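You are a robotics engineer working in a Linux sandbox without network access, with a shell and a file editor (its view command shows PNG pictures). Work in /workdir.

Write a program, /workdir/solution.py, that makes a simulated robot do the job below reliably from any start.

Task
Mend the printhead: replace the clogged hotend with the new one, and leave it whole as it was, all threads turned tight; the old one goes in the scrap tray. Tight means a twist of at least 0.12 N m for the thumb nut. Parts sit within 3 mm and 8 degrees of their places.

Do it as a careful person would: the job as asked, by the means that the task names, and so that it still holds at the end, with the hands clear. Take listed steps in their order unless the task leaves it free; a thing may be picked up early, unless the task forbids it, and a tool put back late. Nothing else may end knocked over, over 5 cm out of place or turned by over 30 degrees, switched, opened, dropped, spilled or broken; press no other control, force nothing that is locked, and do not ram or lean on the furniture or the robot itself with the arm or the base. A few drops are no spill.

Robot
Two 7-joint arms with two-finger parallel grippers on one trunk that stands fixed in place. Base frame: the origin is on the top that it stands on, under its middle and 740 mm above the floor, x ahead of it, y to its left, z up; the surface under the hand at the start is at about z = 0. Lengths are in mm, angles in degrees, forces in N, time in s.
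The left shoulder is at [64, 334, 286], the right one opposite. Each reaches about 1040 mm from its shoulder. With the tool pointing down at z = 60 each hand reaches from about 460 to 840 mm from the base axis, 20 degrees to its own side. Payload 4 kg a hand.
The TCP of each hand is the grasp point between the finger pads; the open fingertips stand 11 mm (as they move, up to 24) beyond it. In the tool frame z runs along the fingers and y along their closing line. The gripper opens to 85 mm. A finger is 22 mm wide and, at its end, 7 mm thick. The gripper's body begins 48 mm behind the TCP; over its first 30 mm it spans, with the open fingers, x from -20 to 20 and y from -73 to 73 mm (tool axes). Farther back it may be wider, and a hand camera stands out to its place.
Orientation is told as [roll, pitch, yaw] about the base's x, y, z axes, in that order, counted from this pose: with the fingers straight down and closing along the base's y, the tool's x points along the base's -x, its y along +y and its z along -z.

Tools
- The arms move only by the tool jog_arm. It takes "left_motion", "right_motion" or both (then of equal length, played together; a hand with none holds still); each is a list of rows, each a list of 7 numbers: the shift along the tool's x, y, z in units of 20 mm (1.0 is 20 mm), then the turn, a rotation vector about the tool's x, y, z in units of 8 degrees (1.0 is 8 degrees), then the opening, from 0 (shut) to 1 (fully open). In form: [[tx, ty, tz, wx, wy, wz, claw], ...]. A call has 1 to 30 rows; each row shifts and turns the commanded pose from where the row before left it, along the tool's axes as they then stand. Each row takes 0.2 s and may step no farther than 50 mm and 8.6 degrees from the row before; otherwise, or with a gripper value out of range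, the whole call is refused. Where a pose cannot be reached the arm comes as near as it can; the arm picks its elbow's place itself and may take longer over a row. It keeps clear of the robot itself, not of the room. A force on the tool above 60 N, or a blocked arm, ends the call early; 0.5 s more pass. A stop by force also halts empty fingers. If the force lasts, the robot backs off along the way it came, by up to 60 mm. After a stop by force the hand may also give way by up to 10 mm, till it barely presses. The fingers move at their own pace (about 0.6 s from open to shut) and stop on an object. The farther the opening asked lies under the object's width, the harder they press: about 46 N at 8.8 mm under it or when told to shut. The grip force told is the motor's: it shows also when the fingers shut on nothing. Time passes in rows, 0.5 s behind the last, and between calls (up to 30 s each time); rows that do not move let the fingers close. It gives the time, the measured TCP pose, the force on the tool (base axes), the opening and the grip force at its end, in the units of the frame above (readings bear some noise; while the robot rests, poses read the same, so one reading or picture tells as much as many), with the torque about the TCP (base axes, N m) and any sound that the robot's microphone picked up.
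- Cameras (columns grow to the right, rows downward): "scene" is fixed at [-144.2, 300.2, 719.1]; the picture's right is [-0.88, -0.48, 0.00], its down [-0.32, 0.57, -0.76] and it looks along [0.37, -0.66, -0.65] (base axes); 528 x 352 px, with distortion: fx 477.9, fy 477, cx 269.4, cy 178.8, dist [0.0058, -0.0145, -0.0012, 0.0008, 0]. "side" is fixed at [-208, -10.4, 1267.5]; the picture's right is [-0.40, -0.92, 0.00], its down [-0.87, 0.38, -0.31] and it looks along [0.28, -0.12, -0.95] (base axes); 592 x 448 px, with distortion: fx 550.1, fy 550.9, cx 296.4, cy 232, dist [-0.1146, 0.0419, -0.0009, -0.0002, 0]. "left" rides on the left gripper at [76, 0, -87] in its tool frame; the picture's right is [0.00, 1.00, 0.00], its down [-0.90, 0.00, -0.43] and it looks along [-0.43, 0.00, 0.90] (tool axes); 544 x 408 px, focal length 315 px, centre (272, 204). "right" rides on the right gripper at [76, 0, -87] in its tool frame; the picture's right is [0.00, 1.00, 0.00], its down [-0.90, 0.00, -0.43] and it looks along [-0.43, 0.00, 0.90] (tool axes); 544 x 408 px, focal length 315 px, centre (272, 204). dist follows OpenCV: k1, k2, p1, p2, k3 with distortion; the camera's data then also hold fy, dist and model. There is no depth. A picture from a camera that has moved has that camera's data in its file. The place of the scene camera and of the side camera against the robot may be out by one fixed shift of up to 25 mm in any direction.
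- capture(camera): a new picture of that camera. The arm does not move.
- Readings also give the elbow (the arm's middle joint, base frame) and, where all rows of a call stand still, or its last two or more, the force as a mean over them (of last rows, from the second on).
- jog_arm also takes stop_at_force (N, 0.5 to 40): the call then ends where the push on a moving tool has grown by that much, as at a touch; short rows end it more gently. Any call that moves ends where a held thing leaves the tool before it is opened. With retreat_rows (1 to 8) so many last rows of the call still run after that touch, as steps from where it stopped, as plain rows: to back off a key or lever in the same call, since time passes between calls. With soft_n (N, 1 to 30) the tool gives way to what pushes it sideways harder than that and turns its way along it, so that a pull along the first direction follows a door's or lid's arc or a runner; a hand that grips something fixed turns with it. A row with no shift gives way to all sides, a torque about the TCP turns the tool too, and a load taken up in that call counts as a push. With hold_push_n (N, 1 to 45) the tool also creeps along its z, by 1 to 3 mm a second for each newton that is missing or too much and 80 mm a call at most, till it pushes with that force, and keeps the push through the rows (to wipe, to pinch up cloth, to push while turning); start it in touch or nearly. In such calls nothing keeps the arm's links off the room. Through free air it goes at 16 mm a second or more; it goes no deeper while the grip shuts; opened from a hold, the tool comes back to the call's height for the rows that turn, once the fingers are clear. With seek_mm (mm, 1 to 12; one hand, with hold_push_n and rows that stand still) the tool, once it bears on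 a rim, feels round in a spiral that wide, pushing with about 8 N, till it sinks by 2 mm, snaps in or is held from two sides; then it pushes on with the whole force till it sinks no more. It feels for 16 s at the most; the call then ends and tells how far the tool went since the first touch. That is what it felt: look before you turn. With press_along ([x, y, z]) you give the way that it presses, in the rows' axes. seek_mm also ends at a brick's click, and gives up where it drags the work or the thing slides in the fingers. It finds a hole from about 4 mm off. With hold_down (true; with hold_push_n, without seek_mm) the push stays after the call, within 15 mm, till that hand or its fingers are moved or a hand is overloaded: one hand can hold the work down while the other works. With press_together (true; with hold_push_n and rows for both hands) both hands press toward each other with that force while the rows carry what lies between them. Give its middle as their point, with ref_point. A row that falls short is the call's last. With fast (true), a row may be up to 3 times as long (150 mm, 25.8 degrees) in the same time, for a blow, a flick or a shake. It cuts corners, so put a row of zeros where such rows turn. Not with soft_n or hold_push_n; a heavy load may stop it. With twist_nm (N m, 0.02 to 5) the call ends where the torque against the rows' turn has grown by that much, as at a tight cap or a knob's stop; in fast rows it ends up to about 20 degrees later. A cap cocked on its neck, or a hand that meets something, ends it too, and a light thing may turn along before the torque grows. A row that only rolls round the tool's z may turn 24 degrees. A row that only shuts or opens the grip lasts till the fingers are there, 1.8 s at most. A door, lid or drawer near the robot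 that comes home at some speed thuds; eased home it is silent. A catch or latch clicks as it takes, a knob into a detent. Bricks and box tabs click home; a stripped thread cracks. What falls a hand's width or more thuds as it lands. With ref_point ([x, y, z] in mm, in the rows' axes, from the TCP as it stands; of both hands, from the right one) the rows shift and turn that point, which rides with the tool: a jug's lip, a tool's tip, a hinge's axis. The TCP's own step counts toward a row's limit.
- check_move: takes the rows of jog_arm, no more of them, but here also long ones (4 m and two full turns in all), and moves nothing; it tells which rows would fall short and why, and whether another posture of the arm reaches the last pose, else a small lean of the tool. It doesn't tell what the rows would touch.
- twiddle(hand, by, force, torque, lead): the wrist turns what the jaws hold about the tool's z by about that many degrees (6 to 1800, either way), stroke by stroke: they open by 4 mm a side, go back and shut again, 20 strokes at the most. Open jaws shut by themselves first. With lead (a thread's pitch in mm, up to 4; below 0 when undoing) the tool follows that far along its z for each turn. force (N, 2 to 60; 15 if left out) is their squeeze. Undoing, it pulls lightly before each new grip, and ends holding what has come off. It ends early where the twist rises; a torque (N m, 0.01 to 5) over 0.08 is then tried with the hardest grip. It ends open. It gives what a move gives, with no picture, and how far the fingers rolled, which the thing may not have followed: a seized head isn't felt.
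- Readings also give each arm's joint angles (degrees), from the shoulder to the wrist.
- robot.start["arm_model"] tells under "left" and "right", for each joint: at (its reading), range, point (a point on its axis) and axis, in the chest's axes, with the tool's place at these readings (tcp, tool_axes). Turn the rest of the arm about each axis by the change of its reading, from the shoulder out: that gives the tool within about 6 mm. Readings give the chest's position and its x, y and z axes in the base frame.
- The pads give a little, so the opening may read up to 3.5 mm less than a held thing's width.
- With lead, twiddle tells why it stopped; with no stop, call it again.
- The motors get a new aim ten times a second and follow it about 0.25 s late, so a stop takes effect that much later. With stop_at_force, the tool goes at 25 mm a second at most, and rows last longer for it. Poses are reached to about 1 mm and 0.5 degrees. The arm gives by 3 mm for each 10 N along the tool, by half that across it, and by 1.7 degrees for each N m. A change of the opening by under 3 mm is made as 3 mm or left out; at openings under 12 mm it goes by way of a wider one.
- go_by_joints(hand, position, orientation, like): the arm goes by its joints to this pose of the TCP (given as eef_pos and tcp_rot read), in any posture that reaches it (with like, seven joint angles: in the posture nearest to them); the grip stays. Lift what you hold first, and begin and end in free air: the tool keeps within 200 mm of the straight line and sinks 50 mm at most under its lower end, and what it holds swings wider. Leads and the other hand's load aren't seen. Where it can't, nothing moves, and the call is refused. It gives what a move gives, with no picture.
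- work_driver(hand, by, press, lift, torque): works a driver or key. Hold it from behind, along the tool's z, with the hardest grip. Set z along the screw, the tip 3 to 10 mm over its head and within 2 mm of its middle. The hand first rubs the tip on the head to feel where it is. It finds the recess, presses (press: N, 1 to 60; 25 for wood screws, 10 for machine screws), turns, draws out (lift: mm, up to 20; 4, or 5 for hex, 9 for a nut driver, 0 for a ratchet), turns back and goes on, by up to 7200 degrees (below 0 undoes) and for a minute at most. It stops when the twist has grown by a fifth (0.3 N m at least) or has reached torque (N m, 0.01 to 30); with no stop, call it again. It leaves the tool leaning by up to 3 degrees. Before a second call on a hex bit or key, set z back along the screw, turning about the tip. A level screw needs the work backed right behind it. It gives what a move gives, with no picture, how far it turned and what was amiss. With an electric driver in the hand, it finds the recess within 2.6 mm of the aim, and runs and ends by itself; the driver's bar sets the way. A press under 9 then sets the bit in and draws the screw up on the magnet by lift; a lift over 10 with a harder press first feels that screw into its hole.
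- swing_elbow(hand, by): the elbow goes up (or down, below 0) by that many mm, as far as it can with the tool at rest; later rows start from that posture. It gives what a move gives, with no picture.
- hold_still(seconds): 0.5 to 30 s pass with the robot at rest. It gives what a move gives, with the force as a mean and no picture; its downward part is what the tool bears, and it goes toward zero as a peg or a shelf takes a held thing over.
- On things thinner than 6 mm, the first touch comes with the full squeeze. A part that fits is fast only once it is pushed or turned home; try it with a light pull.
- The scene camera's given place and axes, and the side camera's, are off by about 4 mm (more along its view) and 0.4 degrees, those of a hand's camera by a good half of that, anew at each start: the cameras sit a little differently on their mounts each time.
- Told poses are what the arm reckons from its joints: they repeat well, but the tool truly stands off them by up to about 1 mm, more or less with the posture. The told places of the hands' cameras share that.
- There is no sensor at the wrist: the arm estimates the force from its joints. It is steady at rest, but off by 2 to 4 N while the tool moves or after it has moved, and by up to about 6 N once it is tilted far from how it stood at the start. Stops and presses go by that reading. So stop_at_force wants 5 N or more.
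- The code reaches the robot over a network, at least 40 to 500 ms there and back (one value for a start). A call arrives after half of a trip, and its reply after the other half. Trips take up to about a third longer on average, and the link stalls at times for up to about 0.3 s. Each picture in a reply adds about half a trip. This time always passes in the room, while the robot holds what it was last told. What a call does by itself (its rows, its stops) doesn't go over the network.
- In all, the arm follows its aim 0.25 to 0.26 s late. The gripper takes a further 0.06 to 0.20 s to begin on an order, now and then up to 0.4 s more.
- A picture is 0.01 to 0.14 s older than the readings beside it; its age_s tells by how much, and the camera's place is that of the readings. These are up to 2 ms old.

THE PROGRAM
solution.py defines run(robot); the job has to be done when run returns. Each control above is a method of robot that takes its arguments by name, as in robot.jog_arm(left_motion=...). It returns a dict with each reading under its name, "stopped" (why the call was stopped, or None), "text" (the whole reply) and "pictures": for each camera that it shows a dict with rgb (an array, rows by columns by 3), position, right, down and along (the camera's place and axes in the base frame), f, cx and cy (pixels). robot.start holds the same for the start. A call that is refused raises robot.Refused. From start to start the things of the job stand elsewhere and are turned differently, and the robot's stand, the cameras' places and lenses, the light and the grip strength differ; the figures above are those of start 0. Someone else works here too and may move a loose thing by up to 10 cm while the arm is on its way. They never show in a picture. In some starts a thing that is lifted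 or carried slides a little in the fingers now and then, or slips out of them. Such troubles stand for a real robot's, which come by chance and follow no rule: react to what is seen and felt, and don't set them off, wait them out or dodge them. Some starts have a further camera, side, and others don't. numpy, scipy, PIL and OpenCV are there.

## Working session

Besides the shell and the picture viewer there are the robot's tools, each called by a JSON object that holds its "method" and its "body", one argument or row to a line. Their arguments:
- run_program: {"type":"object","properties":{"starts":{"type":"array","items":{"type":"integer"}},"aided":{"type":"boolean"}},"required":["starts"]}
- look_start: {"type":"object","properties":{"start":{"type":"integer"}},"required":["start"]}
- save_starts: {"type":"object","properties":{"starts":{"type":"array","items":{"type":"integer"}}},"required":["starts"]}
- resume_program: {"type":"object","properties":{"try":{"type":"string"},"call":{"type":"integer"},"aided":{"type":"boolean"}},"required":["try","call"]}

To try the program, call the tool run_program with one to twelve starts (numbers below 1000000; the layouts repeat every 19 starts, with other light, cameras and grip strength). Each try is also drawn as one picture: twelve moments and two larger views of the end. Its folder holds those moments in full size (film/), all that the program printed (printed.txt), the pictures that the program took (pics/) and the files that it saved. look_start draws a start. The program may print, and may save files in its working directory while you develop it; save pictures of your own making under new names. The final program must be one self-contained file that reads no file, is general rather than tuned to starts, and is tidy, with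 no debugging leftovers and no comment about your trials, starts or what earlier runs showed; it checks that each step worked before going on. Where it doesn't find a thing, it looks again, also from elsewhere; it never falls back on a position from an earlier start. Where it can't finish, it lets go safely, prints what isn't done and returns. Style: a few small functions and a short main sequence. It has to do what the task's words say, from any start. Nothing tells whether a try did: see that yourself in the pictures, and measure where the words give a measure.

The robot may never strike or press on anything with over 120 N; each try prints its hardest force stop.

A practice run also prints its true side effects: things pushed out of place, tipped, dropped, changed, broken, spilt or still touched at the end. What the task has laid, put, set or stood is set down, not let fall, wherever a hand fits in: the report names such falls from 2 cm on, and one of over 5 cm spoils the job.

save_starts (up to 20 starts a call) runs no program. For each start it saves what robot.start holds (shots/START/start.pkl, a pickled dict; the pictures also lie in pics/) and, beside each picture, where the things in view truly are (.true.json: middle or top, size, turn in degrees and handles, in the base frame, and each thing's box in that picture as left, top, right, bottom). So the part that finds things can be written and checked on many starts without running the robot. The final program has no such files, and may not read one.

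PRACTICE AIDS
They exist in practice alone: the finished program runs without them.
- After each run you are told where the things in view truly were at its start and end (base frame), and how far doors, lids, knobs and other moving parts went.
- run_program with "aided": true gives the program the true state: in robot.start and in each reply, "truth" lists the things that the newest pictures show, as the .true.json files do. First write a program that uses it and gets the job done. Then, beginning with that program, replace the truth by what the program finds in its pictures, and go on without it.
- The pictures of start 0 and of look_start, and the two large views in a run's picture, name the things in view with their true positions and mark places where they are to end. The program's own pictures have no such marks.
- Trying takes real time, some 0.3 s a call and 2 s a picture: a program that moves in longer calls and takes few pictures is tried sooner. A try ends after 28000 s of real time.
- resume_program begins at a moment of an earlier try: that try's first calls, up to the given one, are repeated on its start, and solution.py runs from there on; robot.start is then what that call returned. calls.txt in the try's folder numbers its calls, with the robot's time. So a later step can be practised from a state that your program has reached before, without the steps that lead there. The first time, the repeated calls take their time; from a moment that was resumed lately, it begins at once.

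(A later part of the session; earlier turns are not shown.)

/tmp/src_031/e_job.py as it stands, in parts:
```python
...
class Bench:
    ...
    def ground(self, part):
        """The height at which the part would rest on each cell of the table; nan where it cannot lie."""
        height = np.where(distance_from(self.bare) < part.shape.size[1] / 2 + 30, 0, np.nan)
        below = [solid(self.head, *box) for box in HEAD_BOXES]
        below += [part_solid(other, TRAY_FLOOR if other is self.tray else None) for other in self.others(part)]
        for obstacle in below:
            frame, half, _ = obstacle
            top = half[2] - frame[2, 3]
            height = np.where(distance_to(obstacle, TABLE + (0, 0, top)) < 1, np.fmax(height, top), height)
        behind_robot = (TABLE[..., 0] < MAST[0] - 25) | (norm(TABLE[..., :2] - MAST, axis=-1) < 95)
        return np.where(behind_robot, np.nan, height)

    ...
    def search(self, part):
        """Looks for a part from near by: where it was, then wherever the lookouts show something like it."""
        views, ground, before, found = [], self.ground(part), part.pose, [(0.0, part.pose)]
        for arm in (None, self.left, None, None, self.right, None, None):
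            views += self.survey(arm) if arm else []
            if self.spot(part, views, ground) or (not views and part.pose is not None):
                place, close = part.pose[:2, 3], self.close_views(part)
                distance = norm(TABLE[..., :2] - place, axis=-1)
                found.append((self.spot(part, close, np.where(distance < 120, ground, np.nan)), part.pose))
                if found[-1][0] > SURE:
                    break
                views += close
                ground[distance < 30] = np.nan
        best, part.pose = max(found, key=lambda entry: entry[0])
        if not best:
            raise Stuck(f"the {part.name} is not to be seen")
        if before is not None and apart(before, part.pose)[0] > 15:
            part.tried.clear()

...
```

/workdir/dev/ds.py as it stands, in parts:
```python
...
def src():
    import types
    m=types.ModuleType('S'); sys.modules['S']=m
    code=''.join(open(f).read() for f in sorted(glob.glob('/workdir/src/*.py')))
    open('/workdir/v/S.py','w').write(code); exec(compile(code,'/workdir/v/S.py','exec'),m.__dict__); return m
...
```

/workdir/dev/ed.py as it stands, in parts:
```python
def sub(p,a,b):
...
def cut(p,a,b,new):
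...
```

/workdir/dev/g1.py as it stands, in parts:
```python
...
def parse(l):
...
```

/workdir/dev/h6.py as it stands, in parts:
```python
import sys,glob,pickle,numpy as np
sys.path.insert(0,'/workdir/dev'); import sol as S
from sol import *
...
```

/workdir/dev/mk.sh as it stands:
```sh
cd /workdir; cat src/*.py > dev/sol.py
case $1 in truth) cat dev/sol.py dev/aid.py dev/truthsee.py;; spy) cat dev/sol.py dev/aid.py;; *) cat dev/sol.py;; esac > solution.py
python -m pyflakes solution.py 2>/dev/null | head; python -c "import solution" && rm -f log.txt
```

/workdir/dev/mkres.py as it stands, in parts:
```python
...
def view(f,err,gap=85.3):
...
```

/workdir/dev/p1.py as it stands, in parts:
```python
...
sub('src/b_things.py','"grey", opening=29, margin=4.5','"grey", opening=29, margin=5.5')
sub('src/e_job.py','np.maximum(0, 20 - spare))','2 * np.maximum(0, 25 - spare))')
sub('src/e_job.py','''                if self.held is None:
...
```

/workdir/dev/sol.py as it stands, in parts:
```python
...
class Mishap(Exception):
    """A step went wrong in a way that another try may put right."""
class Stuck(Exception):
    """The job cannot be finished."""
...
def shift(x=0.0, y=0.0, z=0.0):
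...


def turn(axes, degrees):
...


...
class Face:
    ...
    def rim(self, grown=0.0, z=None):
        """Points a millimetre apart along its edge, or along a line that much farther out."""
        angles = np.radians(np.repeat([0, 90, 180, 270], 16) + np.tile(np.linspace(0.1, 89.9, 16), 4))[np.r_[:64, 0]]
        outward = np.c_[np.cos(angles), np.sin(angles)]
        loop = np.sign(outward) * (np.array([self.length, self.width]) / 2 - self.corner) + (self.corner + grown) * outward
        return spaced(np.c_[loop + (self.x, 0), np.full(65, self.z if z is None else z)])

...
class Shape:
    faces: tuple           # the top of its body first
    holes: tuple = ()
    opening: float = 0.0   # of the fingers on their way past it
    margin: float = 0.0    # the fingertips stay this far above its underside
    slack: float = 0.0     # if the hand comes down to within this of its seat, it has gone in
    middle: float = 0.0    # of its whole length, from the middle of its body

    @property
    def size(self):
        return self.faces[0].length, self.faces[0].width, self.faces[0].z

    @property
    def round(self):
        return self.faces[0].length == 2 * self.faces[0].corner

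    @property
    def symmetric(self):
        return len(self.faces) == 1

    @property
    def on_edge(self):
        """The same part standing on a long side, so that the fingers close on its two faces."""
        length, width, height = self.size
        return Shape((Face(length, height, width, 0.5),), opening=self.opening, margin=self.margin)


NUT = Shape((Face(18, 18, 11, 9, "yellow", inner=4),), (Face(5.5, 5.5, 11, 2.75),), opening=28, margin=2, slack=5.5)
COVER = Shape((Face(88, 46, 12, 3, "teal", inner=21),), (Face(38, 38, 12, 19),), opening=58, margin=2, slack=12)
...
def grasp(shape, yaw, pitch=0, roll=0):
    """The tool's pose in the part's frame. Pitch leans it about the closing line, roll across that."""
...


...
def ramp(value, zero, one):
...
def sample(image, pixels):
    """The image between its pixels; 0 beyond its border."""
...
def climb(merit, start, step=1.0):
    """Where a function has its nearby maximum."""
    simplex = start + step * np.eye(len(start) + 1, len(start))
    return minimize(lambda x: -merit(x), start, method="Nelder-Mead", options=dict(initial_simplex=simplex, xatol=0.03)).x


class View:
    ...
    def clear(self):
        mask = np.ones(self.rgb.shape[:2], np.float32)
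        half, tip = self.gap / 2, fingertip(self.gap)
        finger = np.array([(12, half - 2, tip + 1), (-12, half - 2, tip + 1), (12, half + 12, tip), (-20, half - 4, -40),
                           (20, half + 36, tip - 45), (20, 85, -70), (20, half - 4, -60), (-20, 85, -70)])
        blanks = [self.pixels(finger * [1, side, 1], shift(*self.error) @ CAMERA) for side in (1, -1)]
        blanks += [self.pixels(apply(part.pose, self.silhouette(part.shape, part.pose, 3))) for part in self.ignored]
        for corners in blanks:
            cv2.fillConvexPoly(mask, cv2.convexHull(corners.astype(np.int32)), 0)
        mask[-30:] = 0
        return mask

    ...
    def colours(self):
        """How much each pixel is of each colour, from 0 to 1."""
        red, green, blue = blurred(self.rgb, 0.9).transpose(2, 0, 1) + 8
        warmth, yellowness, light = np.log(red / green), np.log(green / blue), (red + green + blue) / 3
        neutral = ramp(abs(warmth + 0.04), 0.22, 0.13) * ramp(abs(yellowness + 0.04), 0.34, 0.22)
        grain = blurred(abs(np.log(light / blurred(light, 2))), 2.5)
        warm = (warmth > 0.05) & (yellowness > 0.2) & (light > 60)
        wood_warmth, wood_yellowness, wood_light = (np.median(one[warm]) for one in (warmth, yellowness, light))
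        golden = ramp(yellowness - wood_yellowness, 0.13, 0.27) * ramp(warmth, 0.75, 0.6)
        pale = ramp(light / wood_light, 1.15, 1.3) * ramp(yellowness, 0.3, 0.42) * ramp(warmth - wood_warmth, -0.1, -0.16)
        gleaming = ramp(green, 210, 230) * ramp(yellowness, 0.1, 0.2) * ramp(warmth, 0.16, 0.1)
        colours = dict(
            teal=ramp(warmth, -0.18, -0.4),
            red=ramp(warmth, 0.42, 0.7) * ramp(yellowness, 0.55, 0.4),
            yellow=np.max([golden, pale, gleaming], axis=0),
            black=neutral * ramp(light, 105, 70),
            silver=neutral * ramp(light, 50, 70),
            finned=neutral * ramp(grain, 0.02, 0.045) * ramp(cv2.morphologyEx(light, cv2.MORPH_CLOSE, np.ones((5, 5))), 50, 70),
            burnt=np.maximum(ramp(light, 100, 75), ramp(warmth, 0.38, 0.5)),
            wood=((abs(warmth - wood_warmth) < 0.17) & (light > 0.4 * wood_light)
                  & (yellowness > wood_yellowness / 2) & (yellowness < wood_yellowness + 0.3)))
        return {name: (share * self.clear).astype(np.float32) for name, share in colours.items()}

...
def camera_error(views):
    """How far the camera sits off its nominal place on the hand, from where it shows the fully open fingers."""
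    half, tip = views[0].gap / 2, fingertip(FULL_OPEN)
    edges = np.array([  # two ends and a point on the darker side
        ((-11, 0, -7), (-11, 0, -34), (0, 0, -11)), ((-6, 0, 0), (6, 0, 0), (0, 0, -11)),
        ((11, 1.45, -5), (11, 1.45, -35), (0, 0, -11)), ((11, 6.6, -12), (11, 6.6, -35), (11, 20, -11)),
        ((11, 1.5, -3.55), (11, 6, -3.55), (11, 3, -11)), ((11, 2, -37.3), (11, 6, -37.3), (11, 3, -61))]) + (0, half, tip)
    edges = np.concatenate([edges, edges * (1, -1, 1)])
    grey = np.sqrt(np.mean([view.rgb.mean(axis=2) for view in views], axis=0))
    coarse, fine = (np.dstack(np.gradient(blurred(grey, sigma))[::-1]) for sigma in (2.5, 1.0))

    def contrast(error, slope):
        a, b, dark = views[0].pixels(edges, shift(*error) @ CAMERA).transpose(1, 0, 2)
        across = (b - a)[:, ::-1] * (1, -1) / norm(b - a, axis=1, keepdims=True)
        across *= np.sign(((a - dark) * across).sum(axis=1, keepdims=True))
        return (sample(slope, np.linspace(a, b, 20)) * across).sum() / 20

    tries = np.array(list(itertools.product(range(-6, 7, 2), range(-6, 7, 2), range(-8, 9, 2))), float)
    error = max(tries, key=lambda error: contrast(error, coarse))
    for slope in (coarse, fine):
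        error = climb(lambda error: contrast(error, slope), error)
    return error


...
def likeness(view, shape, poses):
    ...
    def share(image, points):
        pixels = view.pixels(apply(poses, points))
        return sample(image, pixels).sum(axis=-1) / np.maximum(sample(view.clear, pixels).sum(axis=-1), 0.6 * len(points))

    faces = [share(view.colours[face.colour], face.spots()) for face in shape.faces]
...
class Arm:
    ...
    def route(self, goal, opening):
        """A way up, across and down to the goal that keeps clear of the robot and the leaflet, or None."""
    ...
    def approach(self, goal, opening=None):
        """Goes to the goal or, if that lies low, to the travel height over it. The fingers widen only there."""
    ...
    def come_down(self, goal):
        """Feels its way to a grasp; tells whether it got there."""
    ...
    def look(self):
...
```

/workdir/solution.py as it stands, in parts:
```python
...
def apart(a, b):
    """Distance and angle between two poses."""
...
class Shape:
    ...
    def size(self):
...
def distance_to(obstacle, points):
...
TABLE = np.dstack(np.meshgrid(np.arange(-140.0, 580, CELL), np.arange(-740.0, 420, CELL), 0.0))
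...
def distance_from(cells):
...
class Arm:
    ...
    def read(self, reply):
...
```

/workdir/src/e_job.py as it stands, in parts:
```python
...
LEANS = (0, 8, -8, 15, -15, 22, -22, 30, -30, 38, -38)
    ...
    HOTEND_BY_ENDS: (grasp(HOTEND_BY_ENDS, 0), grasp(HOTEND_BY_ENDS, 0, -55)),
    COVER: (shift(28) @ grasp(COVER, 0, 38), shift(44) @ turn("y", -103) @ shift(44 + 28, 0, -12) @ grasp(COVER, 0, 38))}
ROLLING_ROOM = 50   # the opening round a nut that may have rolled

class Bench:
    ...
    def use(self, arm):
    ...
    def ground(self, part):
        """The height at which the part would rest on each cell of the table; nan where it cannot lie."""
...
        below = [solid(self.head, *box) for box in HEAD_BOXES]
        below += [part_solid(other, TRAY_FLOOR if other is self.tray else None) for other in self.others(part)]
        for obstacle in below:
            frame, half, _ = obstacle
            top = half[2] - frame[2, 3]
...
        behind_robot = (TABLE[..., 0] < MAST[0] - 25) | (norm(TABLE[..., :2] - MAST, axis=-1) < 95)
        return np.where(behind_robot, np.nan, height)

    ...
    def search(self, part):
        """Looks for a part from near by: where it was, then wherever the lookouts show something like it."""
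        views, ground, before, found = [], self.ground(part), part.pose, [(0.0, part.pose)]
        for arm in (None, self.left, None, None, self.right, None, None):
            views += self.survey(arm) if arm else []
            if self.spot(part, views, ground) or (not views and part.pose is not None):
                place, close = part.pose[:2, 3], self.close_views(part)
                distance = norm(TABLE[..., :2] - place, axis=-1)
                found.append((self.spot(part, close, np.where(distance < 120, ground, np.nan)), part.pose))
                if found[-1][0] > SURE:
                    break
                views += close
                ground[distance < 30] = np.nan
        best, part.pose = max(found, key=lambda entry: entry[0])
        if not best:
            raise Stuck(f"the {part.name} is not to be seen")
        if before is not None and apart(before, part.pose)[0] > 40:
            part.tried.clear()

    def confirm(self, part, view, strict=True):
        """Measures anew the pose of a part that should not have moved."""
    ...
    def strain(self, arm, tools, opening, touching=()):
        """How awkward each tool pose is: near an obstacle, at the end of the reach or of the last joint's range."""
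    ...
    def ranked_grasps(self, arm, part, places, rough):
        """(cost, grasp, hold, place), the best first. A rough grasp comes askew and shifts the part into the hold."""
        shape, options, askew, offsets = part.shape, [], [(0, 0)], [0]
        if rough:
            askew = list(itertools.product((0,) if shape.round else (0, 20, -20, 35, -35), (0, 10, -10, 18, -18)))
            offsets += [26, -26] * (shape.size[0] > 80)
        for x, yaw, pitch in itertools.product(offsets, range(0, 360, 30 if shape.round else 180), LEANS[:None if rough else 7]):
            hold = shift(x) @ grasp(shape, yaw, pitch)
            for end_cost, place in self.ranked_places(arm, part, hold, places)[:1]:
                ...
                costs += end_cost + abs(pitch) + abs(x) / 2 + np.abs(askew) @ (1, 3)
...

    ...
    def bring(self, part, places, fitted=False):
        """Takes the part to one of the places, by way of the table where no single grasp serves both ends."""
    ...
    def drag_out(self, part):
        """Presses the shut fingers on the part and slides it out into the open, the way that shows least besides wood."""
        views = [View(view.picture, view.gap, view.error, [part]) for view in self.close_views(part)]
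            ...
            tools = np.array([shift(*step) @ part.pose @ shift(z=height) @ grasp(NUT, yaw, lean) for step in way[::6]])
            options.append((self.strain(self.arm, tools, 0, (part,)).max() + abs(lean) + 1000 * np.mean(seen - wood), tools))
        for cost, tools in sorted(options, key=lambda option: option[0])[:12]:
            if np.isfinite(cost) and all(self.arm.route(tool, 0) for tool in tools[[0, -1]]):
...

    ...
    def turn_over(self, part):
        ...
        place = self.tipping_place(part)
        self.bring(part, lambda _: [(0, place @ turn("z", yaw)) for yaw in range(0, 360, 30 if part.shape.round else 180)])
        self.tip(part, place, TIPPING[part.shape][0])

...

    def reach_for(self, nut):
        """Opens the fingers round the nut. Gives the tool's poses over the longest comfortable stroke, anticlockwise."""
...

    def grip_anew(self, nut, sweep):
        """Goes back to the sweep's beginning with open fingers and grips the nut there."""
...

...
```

```bash
cd /workdir; cat dev/aid.py; cat dev/sh.sh; cat dev/ed.py; cat dev/droptest.py; ls
```

```text
# ================= development wrapper =================
import pickle, functools, traceback
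np.set_printoptions(precision=1, suppress=True, linewidth=200)
LOG = open('log.txt', 'w'); STATE = dict(n=0, t=0, truth=[])
def log(*a): print('%6.1f' % STATE['t'], *a, file=LOG, flush=True)
NAMES = {NUT: 'thumb nut', COVER: 'fan cover', CLAMP: 'hotend clamp', NEW_HOTEND: 'new hotend', OLD_HOTEND: 'clogged hotend', TRAY: 'scrap tray'}
def true_poses(truth, shape):
    out = []
    for t in truth:
        if t['name'] == NAMES[shape]:
            c = t['centre']; hot = 'hotend' in t['name'] and 'clamp' not in t['name']
            p = flat(c[0], c[1], t['foot_top_z'][0], t['yaw'] + 90 * hot) @ shift(12 * hot)
            out.append((p, t['tilt']))
    return out
def P(p): return None if p is None else '(%.1f %.1f %.1f y%.1f t%.0f)' % (*p[:3, 3], heading(p), np.degrees(np.arccos(min(1, abs(p[2, 2])))))
def brief(truth): return ' '.join('%s%s/%d/%d' % (t['name'].split()[-1][:5] if 'hotend' not in t['name'] or 'clamp' in t['name'] else t['name'][:3], [int(v) for v in t['centre']], t['yaw'], t['tilt']) for t in truth if t['name'] in NAMES.values())
class Spy:
    def __init__(s, r): s.r = r; s.start = r.start; s.Refused = r.Refused
    def __getattr__(s, name):
        def call(**k):
            try: o = getattr(s.r, name)(**k)
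            except s.r.Refused as e: log('  REFUSED', name, str(e)[:200]); raise
            STATE['t'] = o.get('time_s', STATE['t']); STATE['truth'] = o.get('truth') or STATE['truth']
            side = 'right' if 'right_motion' in k or 'right' in (k.get('hand'), k.get('camera')) else 'left'
            if name == 'check_move':
                if 'every row' not in o['text']: log('    chk', o['text'][o['text'].find('('):][:90])
            elif name != 'capture':
                opts = {a: b for a, b in k.items() if 'motion' not in a and a not in ('position', 'orientation', 'like')}
                log('    ', name[:3], side[0], len(k.get(side + '_motion', [])), opts or '', o[side + '_eef_pos'], o[side + '_tcp_rot'], 'g', o[side + '_finger_gap'], o[side + '_grip_force'], 'F', o[side + '_force'], 'T', o[side + '_ft_torque'][2], 'q', [int(v) for v in o[side + '_joint angles']], (o['stopped'] or '')[:110], {a: b for a, b in o.items() if 'sound' in a or 'hear' in a} or '')
            else:
                STATE['n'] += 1; pic = o['pictures'][side]; pic['truth'] = o.get('truth', []); pic['n'] = STATE['n']
                log('   pic', STATE['n'], brief(pic['truth']))
            return o
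        return call
_look = Arm.look
def look(self):
    v = _look(self); b = STATE['bench']
    pickle.dump(dict(picture=v.picture, tcp=self.tcp, gap=v.gap, error=v.error, side=self.side, held=b.held and b.held.name, hold=b.hold, head=b.head, poses={p.name: p.pose for p in b.parts}), open('v%03d.pkl' % v.picture['n'], 'wb'))
    return v
Arm.look = look
def traced(cls, name):
    f = getattr(cls, name)
    def g(self, *a, **k):
        log('>', name, *[getattr(x, 'name', getattr(x, '__name__', getattr(x, 'side', P(x) if isinstance(x, np.ndarray) else ''))) for x in a], k or '')
        try: r = f(self, *a, **k)
        except (Mishap, Stuck) as e: log('<', name, '!!', e, '|', brief(STATE['truth'])); raise
        if isinstance(r, (float, bool, np.floating, np.bool_)): log('<', name, r, '|', brief([t for t in STATE['truth'] if 'nut' in t['name']]) if name in ('felt_twist', 'stroke') else '')
        return r
    setattr(cls, name, g)
for _n in 'take_stock search pick put set_down recover back_off let_go bring reach_for unscrew felt_twist screw_down run_down start_thread stroke turn_over lay_flat tip drag_out grope_for fit_cover'.split(): traced(Bench, _n)
_confirm = Bench.confirm
def vs_truth(part, truth):
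    c = [p for p, tilt in true_poses(truth, part.shape)]
    if not c or part.pose is None: return ''
    e = inv(min(c, key=lambda p: apart(p, part.pose)[0])) @ part.pose
    return 'err %s %.1f' % (e[:3, 3], 0 if part.shape.round else (heading(e) + 90) % 180 - 90)
def confirm(self, part, view, strict=True):
    before = part.pose
    try: _confirm(self, part, view, strict)
    except Mishap: log('  confirm FAILED', part.name, P(before), 'seen', P(follow(view, part.shape, before)), 'like %.2f' % likeness(view, part.shape, before)); raise
    log('  confirm', part.name, P(part.pose), 'moved %.1f' % apart(before, part.pose)[0], 'like %.2f' % likeness(view, part.shape, part.pose), vs_truth(part, view.picture['truth']))
Bench.confirm = confirm
_spot = Bench.spot
def spot(self, part, views, ground):
    r = _spot(self, part, views, ground)
    log('  spot', part.name, round(float(r), 2), P(part.pose), len(views), vs_truth(part, [t for v in views for t in v.picture['truth']]), 'head', P(self.head)); return r
Bench.spot = spot
_run = run
_init = Bench.__init__
def init(self, robot): _init(self, robot); STATE['bench'] = self
Bench.__init__ = init
def run(robot):
    try: _run(Spy(robot))
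    except Exception: log(traceback.format_exc()); print(traceback.format_exc()[-600:])
# sh.sh RUN: short log
grep -v chk /workdir/runs/$1/log.txt | sed -E 's/ +/ /g; s/ T -?[0-9.]+ q.*\] / /; s/stopped in row.*/STOP/; s/ head \(.*//; s/\{.stop_at_force.: /{/' | grep -v "jog . [0-9]* \[" | sed -E "s/(${2:-tray})\[[^ ]* [^ ]* [^ ]*//g; s/ +/ /g" | grep -vE '> (recover|back_off|search|put|set_down)|spot .* 0.0 \(.*\) 0 ' | cut -c1-${3:-130}
def sub(p,a,b):
    p='/workdir/'+p; s=open(p).read(); assert s.count(a)==1,(p,s.count(a),a); open(p,'w').write(s.replace(a,b))
def cut(p,a,b,new):
    p='/workdir/'+p; s=open(p).read(); i=s.index(a); j=s.index(b,i) if b else len(s); open(p,'w').write(s[:i]+new+s[j:])
import random
_set_down = Bench.set_down
def set_down(self, place, fitted=False, under=()):
    rng = STATE.setdefault('rng', random.Random(int(1000 * self.head[0, 3]) + 7))
    arm, part = self.arm, self.held
    if part in self.parts and abs(self.hold[2, 2]) > 0.75 and STATE.get('calm', 0) <= 0 and rng.random() < (0.25 if part.shape is NUT else 0.55):
        STATE['calm'] = 2
        poses = arm.steps(arm.route(place @ self.hold, arm.opening), 10)
        arm.play(poses[:rng.randrange(len(poses)) + 1]); arm.play([arm.aim])
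        arm.set_fingers(part.shape.opening); arm.set_fingers(0)
        log('DROP', part.name, P(arm.tcp)); print('DROP', part.name, arm.tcp[:3, 3].round())
        self.check_grip(part)
    STATE['calm'] = STATE.get('calm', 0) - 1
    return _set_down(self, place, fitted, under)
Bench.set_down = set_down
_steps = steps
def steps(bench):
    for name, do in _steps(bench):
        if name.startswith('run down'): return
        yield name, do
dev
pics
runs
shots
solution.py
src
start0
v
```

```bash
cd /workdir; grep -n "TABLE + (0, 0, top)" src/e_job.py; grep -n "apart(before, part.pose)" src/e_job.py
cat > /tmp/e1.py <<'E'
import sys; sys.path.insert(0,'/workdir/dev')
from ed import *
sub('src/e_job.py','''        height = np.where(distance_from(self.bare) < part.shape.size[1] / 2 + 30, 0, np.nan)
''','''        half_width = part.shape.size[1] / 2
        height = np.where(distance_from(self.bare) < half_width + 30, 0, np.nan)
''')
sub('src/e_job.py','''            height = np.where(distance_to(obstacle, TABLE + (0, 0, top)) < 1, np.fmax(height, top), height)
''','''            over = distance_to(obstacle, TABLE + (0, 0, top)) < half_width - 5
            height = np.where(over, np.fmax(height, top), height)
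''')
sub('src/e_job.py','apart(before, part.pose)[0] > 15','apart(before, part.pose)[0] > 40')
E
python /tmp/e1.py
cat > dev/lint.py <<'E'
import ast,re,sys,collections
s=open('/workdir/solution.py').read(); t=ast.parse(s)
uses=collections.Counter()
for n in ast.walk(t):
    if isinstance(n,ast.Name) and isinstance(n.ctx,ast.Load): uses[n.id]+=1
    if isinstance(n,ast.Attribute) and isinstance(n.ctx,ast.Load): uses[n.attr]+=1
for n in ast.walk(t):
    names=[]
    if isinstance(n,(ast.FunctionDef,ast.ClassDef)): names=[n.name]
    elif isinstance(n,ast.Name) and isinstance(n.ctx,ast.Store): names=[n.id]
    elif isinstance(n,ast.Attribute) and isinstance(n.ctx,ast.Store): names=[n.attr]
    elif isinstance(n,(ast.Import,ast.ImportFrom)): names=[a.asname or a.name for a in n.names]
    for x in names:
        if not uses[x] and x not in('_','run','__init__'): print('unused',x,n.lineno)
    if isinstance(n,ast.FunctionDef):
        loads={m.id for m in ast.walk(n) if isinstance(m,ast.Name) and isinstance(m.ctx,ast.Load)}
        st={m.id for m in ast.walk(n) if isinstance(m,ast.Name) and isinstance(m.ctx,ast.Store)}|{a.arg for a in n.args.args}
        for x in st-loads-{'_','self'}: print('unused local',x,n.name)
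        if n.end_lineno-n.lineno>21: print('long fn',n.name,n.end_lineno-n.lineno+1)
for i,l in enumerate(s.split('\n'),1):
    if len(l)>120: print('long',i,len(l),l.strip()[:60])
print(len(s.split('\n')),'lines')
E
sh dev/mk.sh; python dev/lint.py
```

```text
99:            height = np.where(distance_to(obstacle, TABLE + (0, 0, top)) < 1, np.fmax(height, top), height)
147:        if before is not None and apart(before, part.pose)[0] > 15:
long fn reach_for 28
long 98 123 loop = np.sign(outward) * (np.array([self.length, self.width
long 251 122 return minimize(lambda x: -merit(x), start, method="Nelder-M
long 277 121 finger = np.array([(12, half - 2, tip + 1), (-12, half - 2, 
long 301 122 pale = ramp(light / wood_light, 1.15, 1.3) * ramp(yellowness
long 309 128 finned=neutral * ramp(grain, 0.02, 0.045) * ramp(cv2.morphol
long 326 123 ((11, 1.5, -3.55), (11, 6, -3.55), (11, 3, -11)), ((11, 2, -
long 383 122 return sample(image, pixels).sum(axis=-1) / np.maximum(sampl
long 658 121 COVER: (shift(28) @ grasp(COVER, 0, 38), shift(44) @ turn("y
long 872 129 for x, yaw, pitch in itertools.product(offsets, range(0, 360
long 1067 122 """Presses the shut fingers on the part and slides it out in
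long 1076 125 options.append((self.strain(self.arm, tools, 0, (part,)).max
long 1123 123 self.bring(part, lambda _: [(0, place @ turn("z", yaw)) for 
long 1129 121 """Opens the fingers round the nut. Gives the tool's poses o
1292 lines
```

```bash
cd /workdir; cat > /tmp/e2.py <<'E'
import sys; sys.path.insert(0,'/workdir/dev')
from ed import *
import glob
def anysub(a,b):
    hits=[p for p in glob.glob('/workdir/src/*.py') if a in open(p).read()]
    assert len(hits)==1,(hits,a)
    sub(hits[0][len('/workdir/'):],a,b)
anysub('''        loop = np.sign(outward) * (np.array([self.length, self.width]) / 2 - self.corner) + (self.corner + grown) * outward
''','''        pivots = np.sign(outward) * (np.array([self.length, self.width]) / 2 - self.corner)
        loop = pivots + (self.corner + grown) * outward
''')
anysub('''    simplex = start + step * np.eye(len(start) + 1, len(start))
    return minimize(lambda x: -merit(x), start, method="Nelder-Mead", options=dict(initial_simplex=simplex, xatol=0.03)).x
''','''    options = dict(initial_simplex=start + step * np.eye(len(start) + 1, len(start)), xatol=0.03)
    return minimize(lambda x: -merit(x), start, method="Nelder-Mead", options=options).x
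''')
anysub('''        finger = np.array([(12, half - 2, tip + 1), (-12, half - 2, tip + 1), (12, half + 12, tip), (-20, half - 4, -40),
                           (20, half + 36, tip - 45), (20, 85, -70), (20, half - 4, -60), (-20, 85, -70)])
''','''        finger = np.array([
            (12, half - 2, tip + 1), (-12, half - 2, tip + 1), (12, half + 12, tip), (-20, half - 4, -40),
            (20, half + 36, tip - 45), (20, 85, -70), (20, half - 4, -60), (-20, 85, -70)])
''')
anysub('''        pale = ramp(light / wood_light, 1.15, 1.3) * ramp(yellowness, 0.3, 0.42) * ramp(warmth - wood_warmth, -0.1, -0.16)
''','''        bright = ramp(light / wood_light, 1.15, 1.3)
        pale = bright * ramp(yellowness, 0.3, 0.42) * ramp(warmth - wood_warmth, -0.1, -0.16)
''')
anysub('''            finned=neutral * ramp(grain, 0.02, 0.045) * ramp(cv2.morphologyEx(light, cv2.MORPH_CLOSE, np.ones((5, 5))), 50, 70),
''','''            finned=neutral * ramp(grain, 0.02, 0.045) * ramp(crests, 50, 70),
''')
anysub('''        warm = (warmth > 0.05) &''','''        crests = cv2.morphologyEx(light, cv2.MORPH_CLOSE, np.ones((5, 5)))
        warm = (warmth > 0.05) &''')
anysub('''        ((11, 1.5, -3.55), (11, 6, -3.55), (11, 3, -11)), ((11, 2, -37.3), (11, 6, -37.3), (11, 3, -61))]) + (0, half, tip)
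    edges = np.concatenate([edges, edges * (1, -1, 1)])
''','''        ((11, 1.5, -3.55), (11, 6, -3.55), (11, 3, -11)), ((11, 2, -37.3), (11, 6, -37.3), (11, 3, -61))])
    edges = np.concatenate([(edges + (0, half, tip)) * (1, side, 1) for side in (1, -1)])
''')
anysub('''        return sample(image, pixels).sum(axis=-1) / np.maximum(sample(view.clear, pixels).sum(axis=-1), 0.6 * len(points))
''','''        seen = sample(view.clear, pixels).sum(axis=-1)
        return sample(image, pixels).sum(axis=-1) / np.maximum(seen, 0.6 * len(points))
''')
anysub('''    COVER: (shift(28) @ grasp(COVER, 0, 38), shift(44) @ turn("y", -103) @ shift(44 + 28, 0, -12) @ grasp(COVER, 0, 38))}
''','''    COVER: (shift(28) @ grasp(COVER, 0, 38),
            shift(44) @ turn("y", -103) @ shift(44 + 28, 0, -12) @ grasp(COVER, 0, 38))}
''')
anysub('''        shape, options, askew, offsets = part.shape, [], [(0, 0)], [0]
        if rough:
            askew = list(''','''        shape, options, askew, offsets, leans = part.shape, [], [(0, 0)], [0], LEANS[:7]
        if rough:
            leans = LEANS
            askew = list(''')
anysub('''range(0, 360, 30 if shape.round else 180), LEANS[:None if rough else 7]):''','''shape.alike_yaws, leans):''')
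anysub('''        self.bring(part, lambda _: [(0, place @ turn("z", yaw)) for yaw in range(0, 360, 30 if part.shape.round else 180)])
''','''        self.bring(part, lambda _: [(0, place @ turn("z", yaw)) for yaw in part.shape.alike_yaws])
''')
anysub('''    @property
    def on_edge(self):''','''    @property
    def alike_yaws(self):
        """Turns after which the fingers find its body the same."""
        return range(0, 360, 30 if self.round else 180)

    @property
    def on_edge(self):''')
anysub('''"""Presses the shut fingers on the part and slides it out into the open, the way that shows least besides wood."""''',
       '''"""Presses the shut fingers on the part and slides it into the open, the way that shows the most wood."""''')
anysub('''            options.append((self.strain(self.arm, tools, 0, (part,)).max() + abs(lean) + 1000 * np.mean(seen - wood), tools))
''','''            strain = self.strain(self.arm, tools, 0, (part,)).max()
            options.append((strain + abs(lean) + 1000 * np.mean(seen - wood), tools))
''')
cut('src/e_job.py','    def reach_for(self, nut):','    def grip_anew(','''    def sweeps(self, nut):
        """The left tool's poses over anticlockwise strokes round the nut; long and comfortable strokes first."""
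        stud, options = self.head @ nut.seat, []
        for pitch in LEANS[:7]:
            step = 7.5 if pitch else 22.5
            tools = np.array([stud @ grasp(NUT, yaw, pitch) for yaw in np.arange(0, 720, step)])
            costs = self.strain(self.left, tools, NUT.opening, self.parts)
            for stroke, first in itertools.product((270, 180, 135, 90, 67.5, 45), range(len(tools) // 2)):
                span = slice(first, first + round(stroke / step) + 1)
                effort = (5 + 0.4 * stroke / step) * 360 / stroke
                options.append((effort + abs(pitch) / 2 + costs[span].max(), list(tools[span])))
        return [sweep for cost, sweep in sorted(options, key=lambda option: option[0])[:150] if np.isfinite(cost)]

    def reach_for(self, nut):
        """Opens the fingers round the nut; gives the best sweep that the arm can make there."""
        self.use(self.left)
        arm, known = self.arm, {}

        def reachable(pose):
            key = pose.round(2).tobytes()
            if key not in known:
                known[key] = arm.route(pose, NUT.opening) is not None
            return known[key]

        for sweep in self.sweeps(nut):
            middle = sweep[len(sweep) // 2]
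            if all(map(reachable, (middle, sweep[0], sweep[-1]))):
                arm.approach(middle, NUT.opening)
                self.confirm(nut, arm.look())
                if not arm.come_down(middle):
                    raise Mishap(f"the fingers met something beside the {nut.name}")
                return sweep
        raise Stuck(f"no room to turn the {nut.name}")

''')
E
python /tmp/e2.py; sh dev/mk.sh; python dev/lint.py; cat dev/fake.py | head -60
```

```text
long fn colours 24
1310 lines
"""Kinematic stand-in: catches Python errors before a long run."""
import sys, os, json, glob, pickle, time; os.chdir('/workdir/v'); sys.path.insert(0,'/workdir')
import solution as S, numpy as np
from solution import *
lay=int(sys.argv[1]); s0=pickle.load(open(f'/workdir/shots/{lay}/start.pkl','rb'))
T={}; S.STATE['lay']=lay
for f in glob.glob(f'/workdir/shots/{lay}/pics/*.true.json'):
    for t in json.load(open(f))['things']: T[t['name']]=t
class Fake:
    class Refused(Exception): pass
    start=s0; t=0; n=0
    def __init__(s):
        s.p={h:shift(*s0[h+'_eef_pos'])@turn('y',180) for h in ('left','right')}; s.gap={'left':85,'right':85}
        c=T['fan cover']['centre']; H=shift(c[0],c[1]); tp=lambda sh:true_poses([T[NAMES[sh]]],sh)[0][0]
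        s.o=[[NUT,H@shift(0,34,67)],[NUT,H@shift(0,-34,67)],[COVER,H@flat(0,0,55,90)],[CLAMP,H@flat(0,0,50,90)],[OLD_HOTEND,H@shift(z=36)],[NEW_HOTEND,tp(NEW_HOTEND)],[TRAY,tp(TRAY) if 'scrap tray' in T else flat(230,-290,0,-90)]]; s.held=None
    def truth(s):
        out=[]
        for sh,p in s.o:
            hot=sh in (NEW_HOTEND,OLD_HOTEND); q=p@shift(-12*hot)
            out.append(dict(name=NAMES[sh],centre=list(q[:3,3]),foot_top_z=[q[2,3],0],yaw=heading(p)-90*hot,tilt=0))
        return out
    def reply(s):
        o=dict(stopped=None,time_s=s.t,truth=s.truth(),text='every row is in reach')
        for h in s.p: o.update({h+'_eef_pos':list(s.p[h][:3,3].round(1)),h+'_tcp_rot':list(Rotation.from_matrix((s.p[h]@turn('y',180))[:3,:3]).as_euler('xyz',degrees=True).round(2)),h+'_finger_gap':s.gap[h],h+'_grip_force':0,h+'_force':[0,0,0],h+'_ft_torque':[0,0,.2*(s.held is not None)*(s.t%3>1)],h+'_joint angles':[0]*7})
        return o
    def jog_arm(s,**k):
        h='left' if 'left_motion' in k else 'right'; s.t+=.9; stop=None
        for r in k[h+'_motion']:
            assert norm(r[:3])*20<=50 and (norm(r[3:6])*8<=8.6 or (norm(r[:5])==0 and abs(r[5])*8<=24)),r
            M=shift(*np.array(r[:3])*20); M[:3,:3]=Rotation.from_rotvec(np.array(r[3:6])*8,degrees=True).as_matrix(); s.t+=.2
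            if s.held and s.held[0][0] is NUT and 'stop_at_force' in k and (s.p[h]@M)[2,3]>s.p[h][2,3] and s.held[0][1][2,3]>60 and s.n%9<7 and k['stop_at_force']<8 or s.held and s.held[0][0] is NUT and k.get('stop_at_force')==7 and abs(r[2]*20+3.5)<.2: s.n+=1; stop='force'; break
            s.p[h]=s.p[h]@M
            if r[6]==0 and not s.held:
                o=min(s.o,key=lambda o:norm((o[1]@shift(z=o[0].margin)-s.p[h]@shift(z=22))[:3,3])); s.held=(o,inv(s.p[h])@o[1]); s.gap[h]=o[0].size[1]
            elif r[6]>0: s.held=None; s.gap[h]=r[6]*85
            if s.held: s.held[0][1]=s.p[h]@s.held[1]
        return dict(s.reply(),stopped=stop)
    def check_move(s,**k):
        r=np.array(list(k.values())[0]); s.t+=.4
        if len(r)>30 or norm(r[:,3:6],axis=1).sum()*8>720: raise s.Refused('long')
        return s.reply()
    def go_by_joints(s,hand,position,orientation,like): s.p[hand]=shift(*position)@turn('xyz',orientation)@turn('y',180); return s.reply()
    def capture(s,camera):
        c=s.p[camera]@CAMERA; rgb=np.zeros((408,544,3),np.uint8); rgb[:]=200,160,100
        return dict(truth=s.truth(),pictures={camera:dict(rgb=rgb,position=c[:3,3],right=c[:3,0],down=c[:3,1],along=c[:3,2],f=314.6,cx=272,cy=204)})
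t=time.time(); f=Fake(); S.run(f); print('sim',f.t,'cpu',time.time()-t)
```

```bash
cd /workdir; sh dev/mk.sh truth; timeout 500 python dev/fake.py 0 2>&1 | tail -8; grep -c Traceback v/log.txt; sh dev/mk.sh; python dev/lint.py; rm -rf /tmp/src_032; cp -r src /tmp/src_032; md5sum solution.py; tail -3 solution.py
```

```text
trying again: the left thumb nut lay on its side
trying again: the left thumb nut lay on its side
trying again: the left thumb nut lay on its side
trying again: the left thumb nut lay on its side
trying again: the left thumb nut lay on its side
trying again: the left thumb nut lay on its side
Stopped: the left thumb nut could not be brought to its place. Not done: put on the left thumb nut; put on the right thumb nut; run down the left thumb nut; tighten the right thumb nut; tighten the left thumb nut; tighten the right thumb nut; stand clear.
sim 3348.7999999997196 cpu 39.12472081184387
0
long fn colours 24
1310 lines
9647c0eea4ec2157f036df2d6c913ed8  solution.py
        print(f"Stopped: {why}. Not done: {'; '.join(name for name, _ in to_do)}.")
        with suppress(robot.Refused):
            bench.let_go()
```

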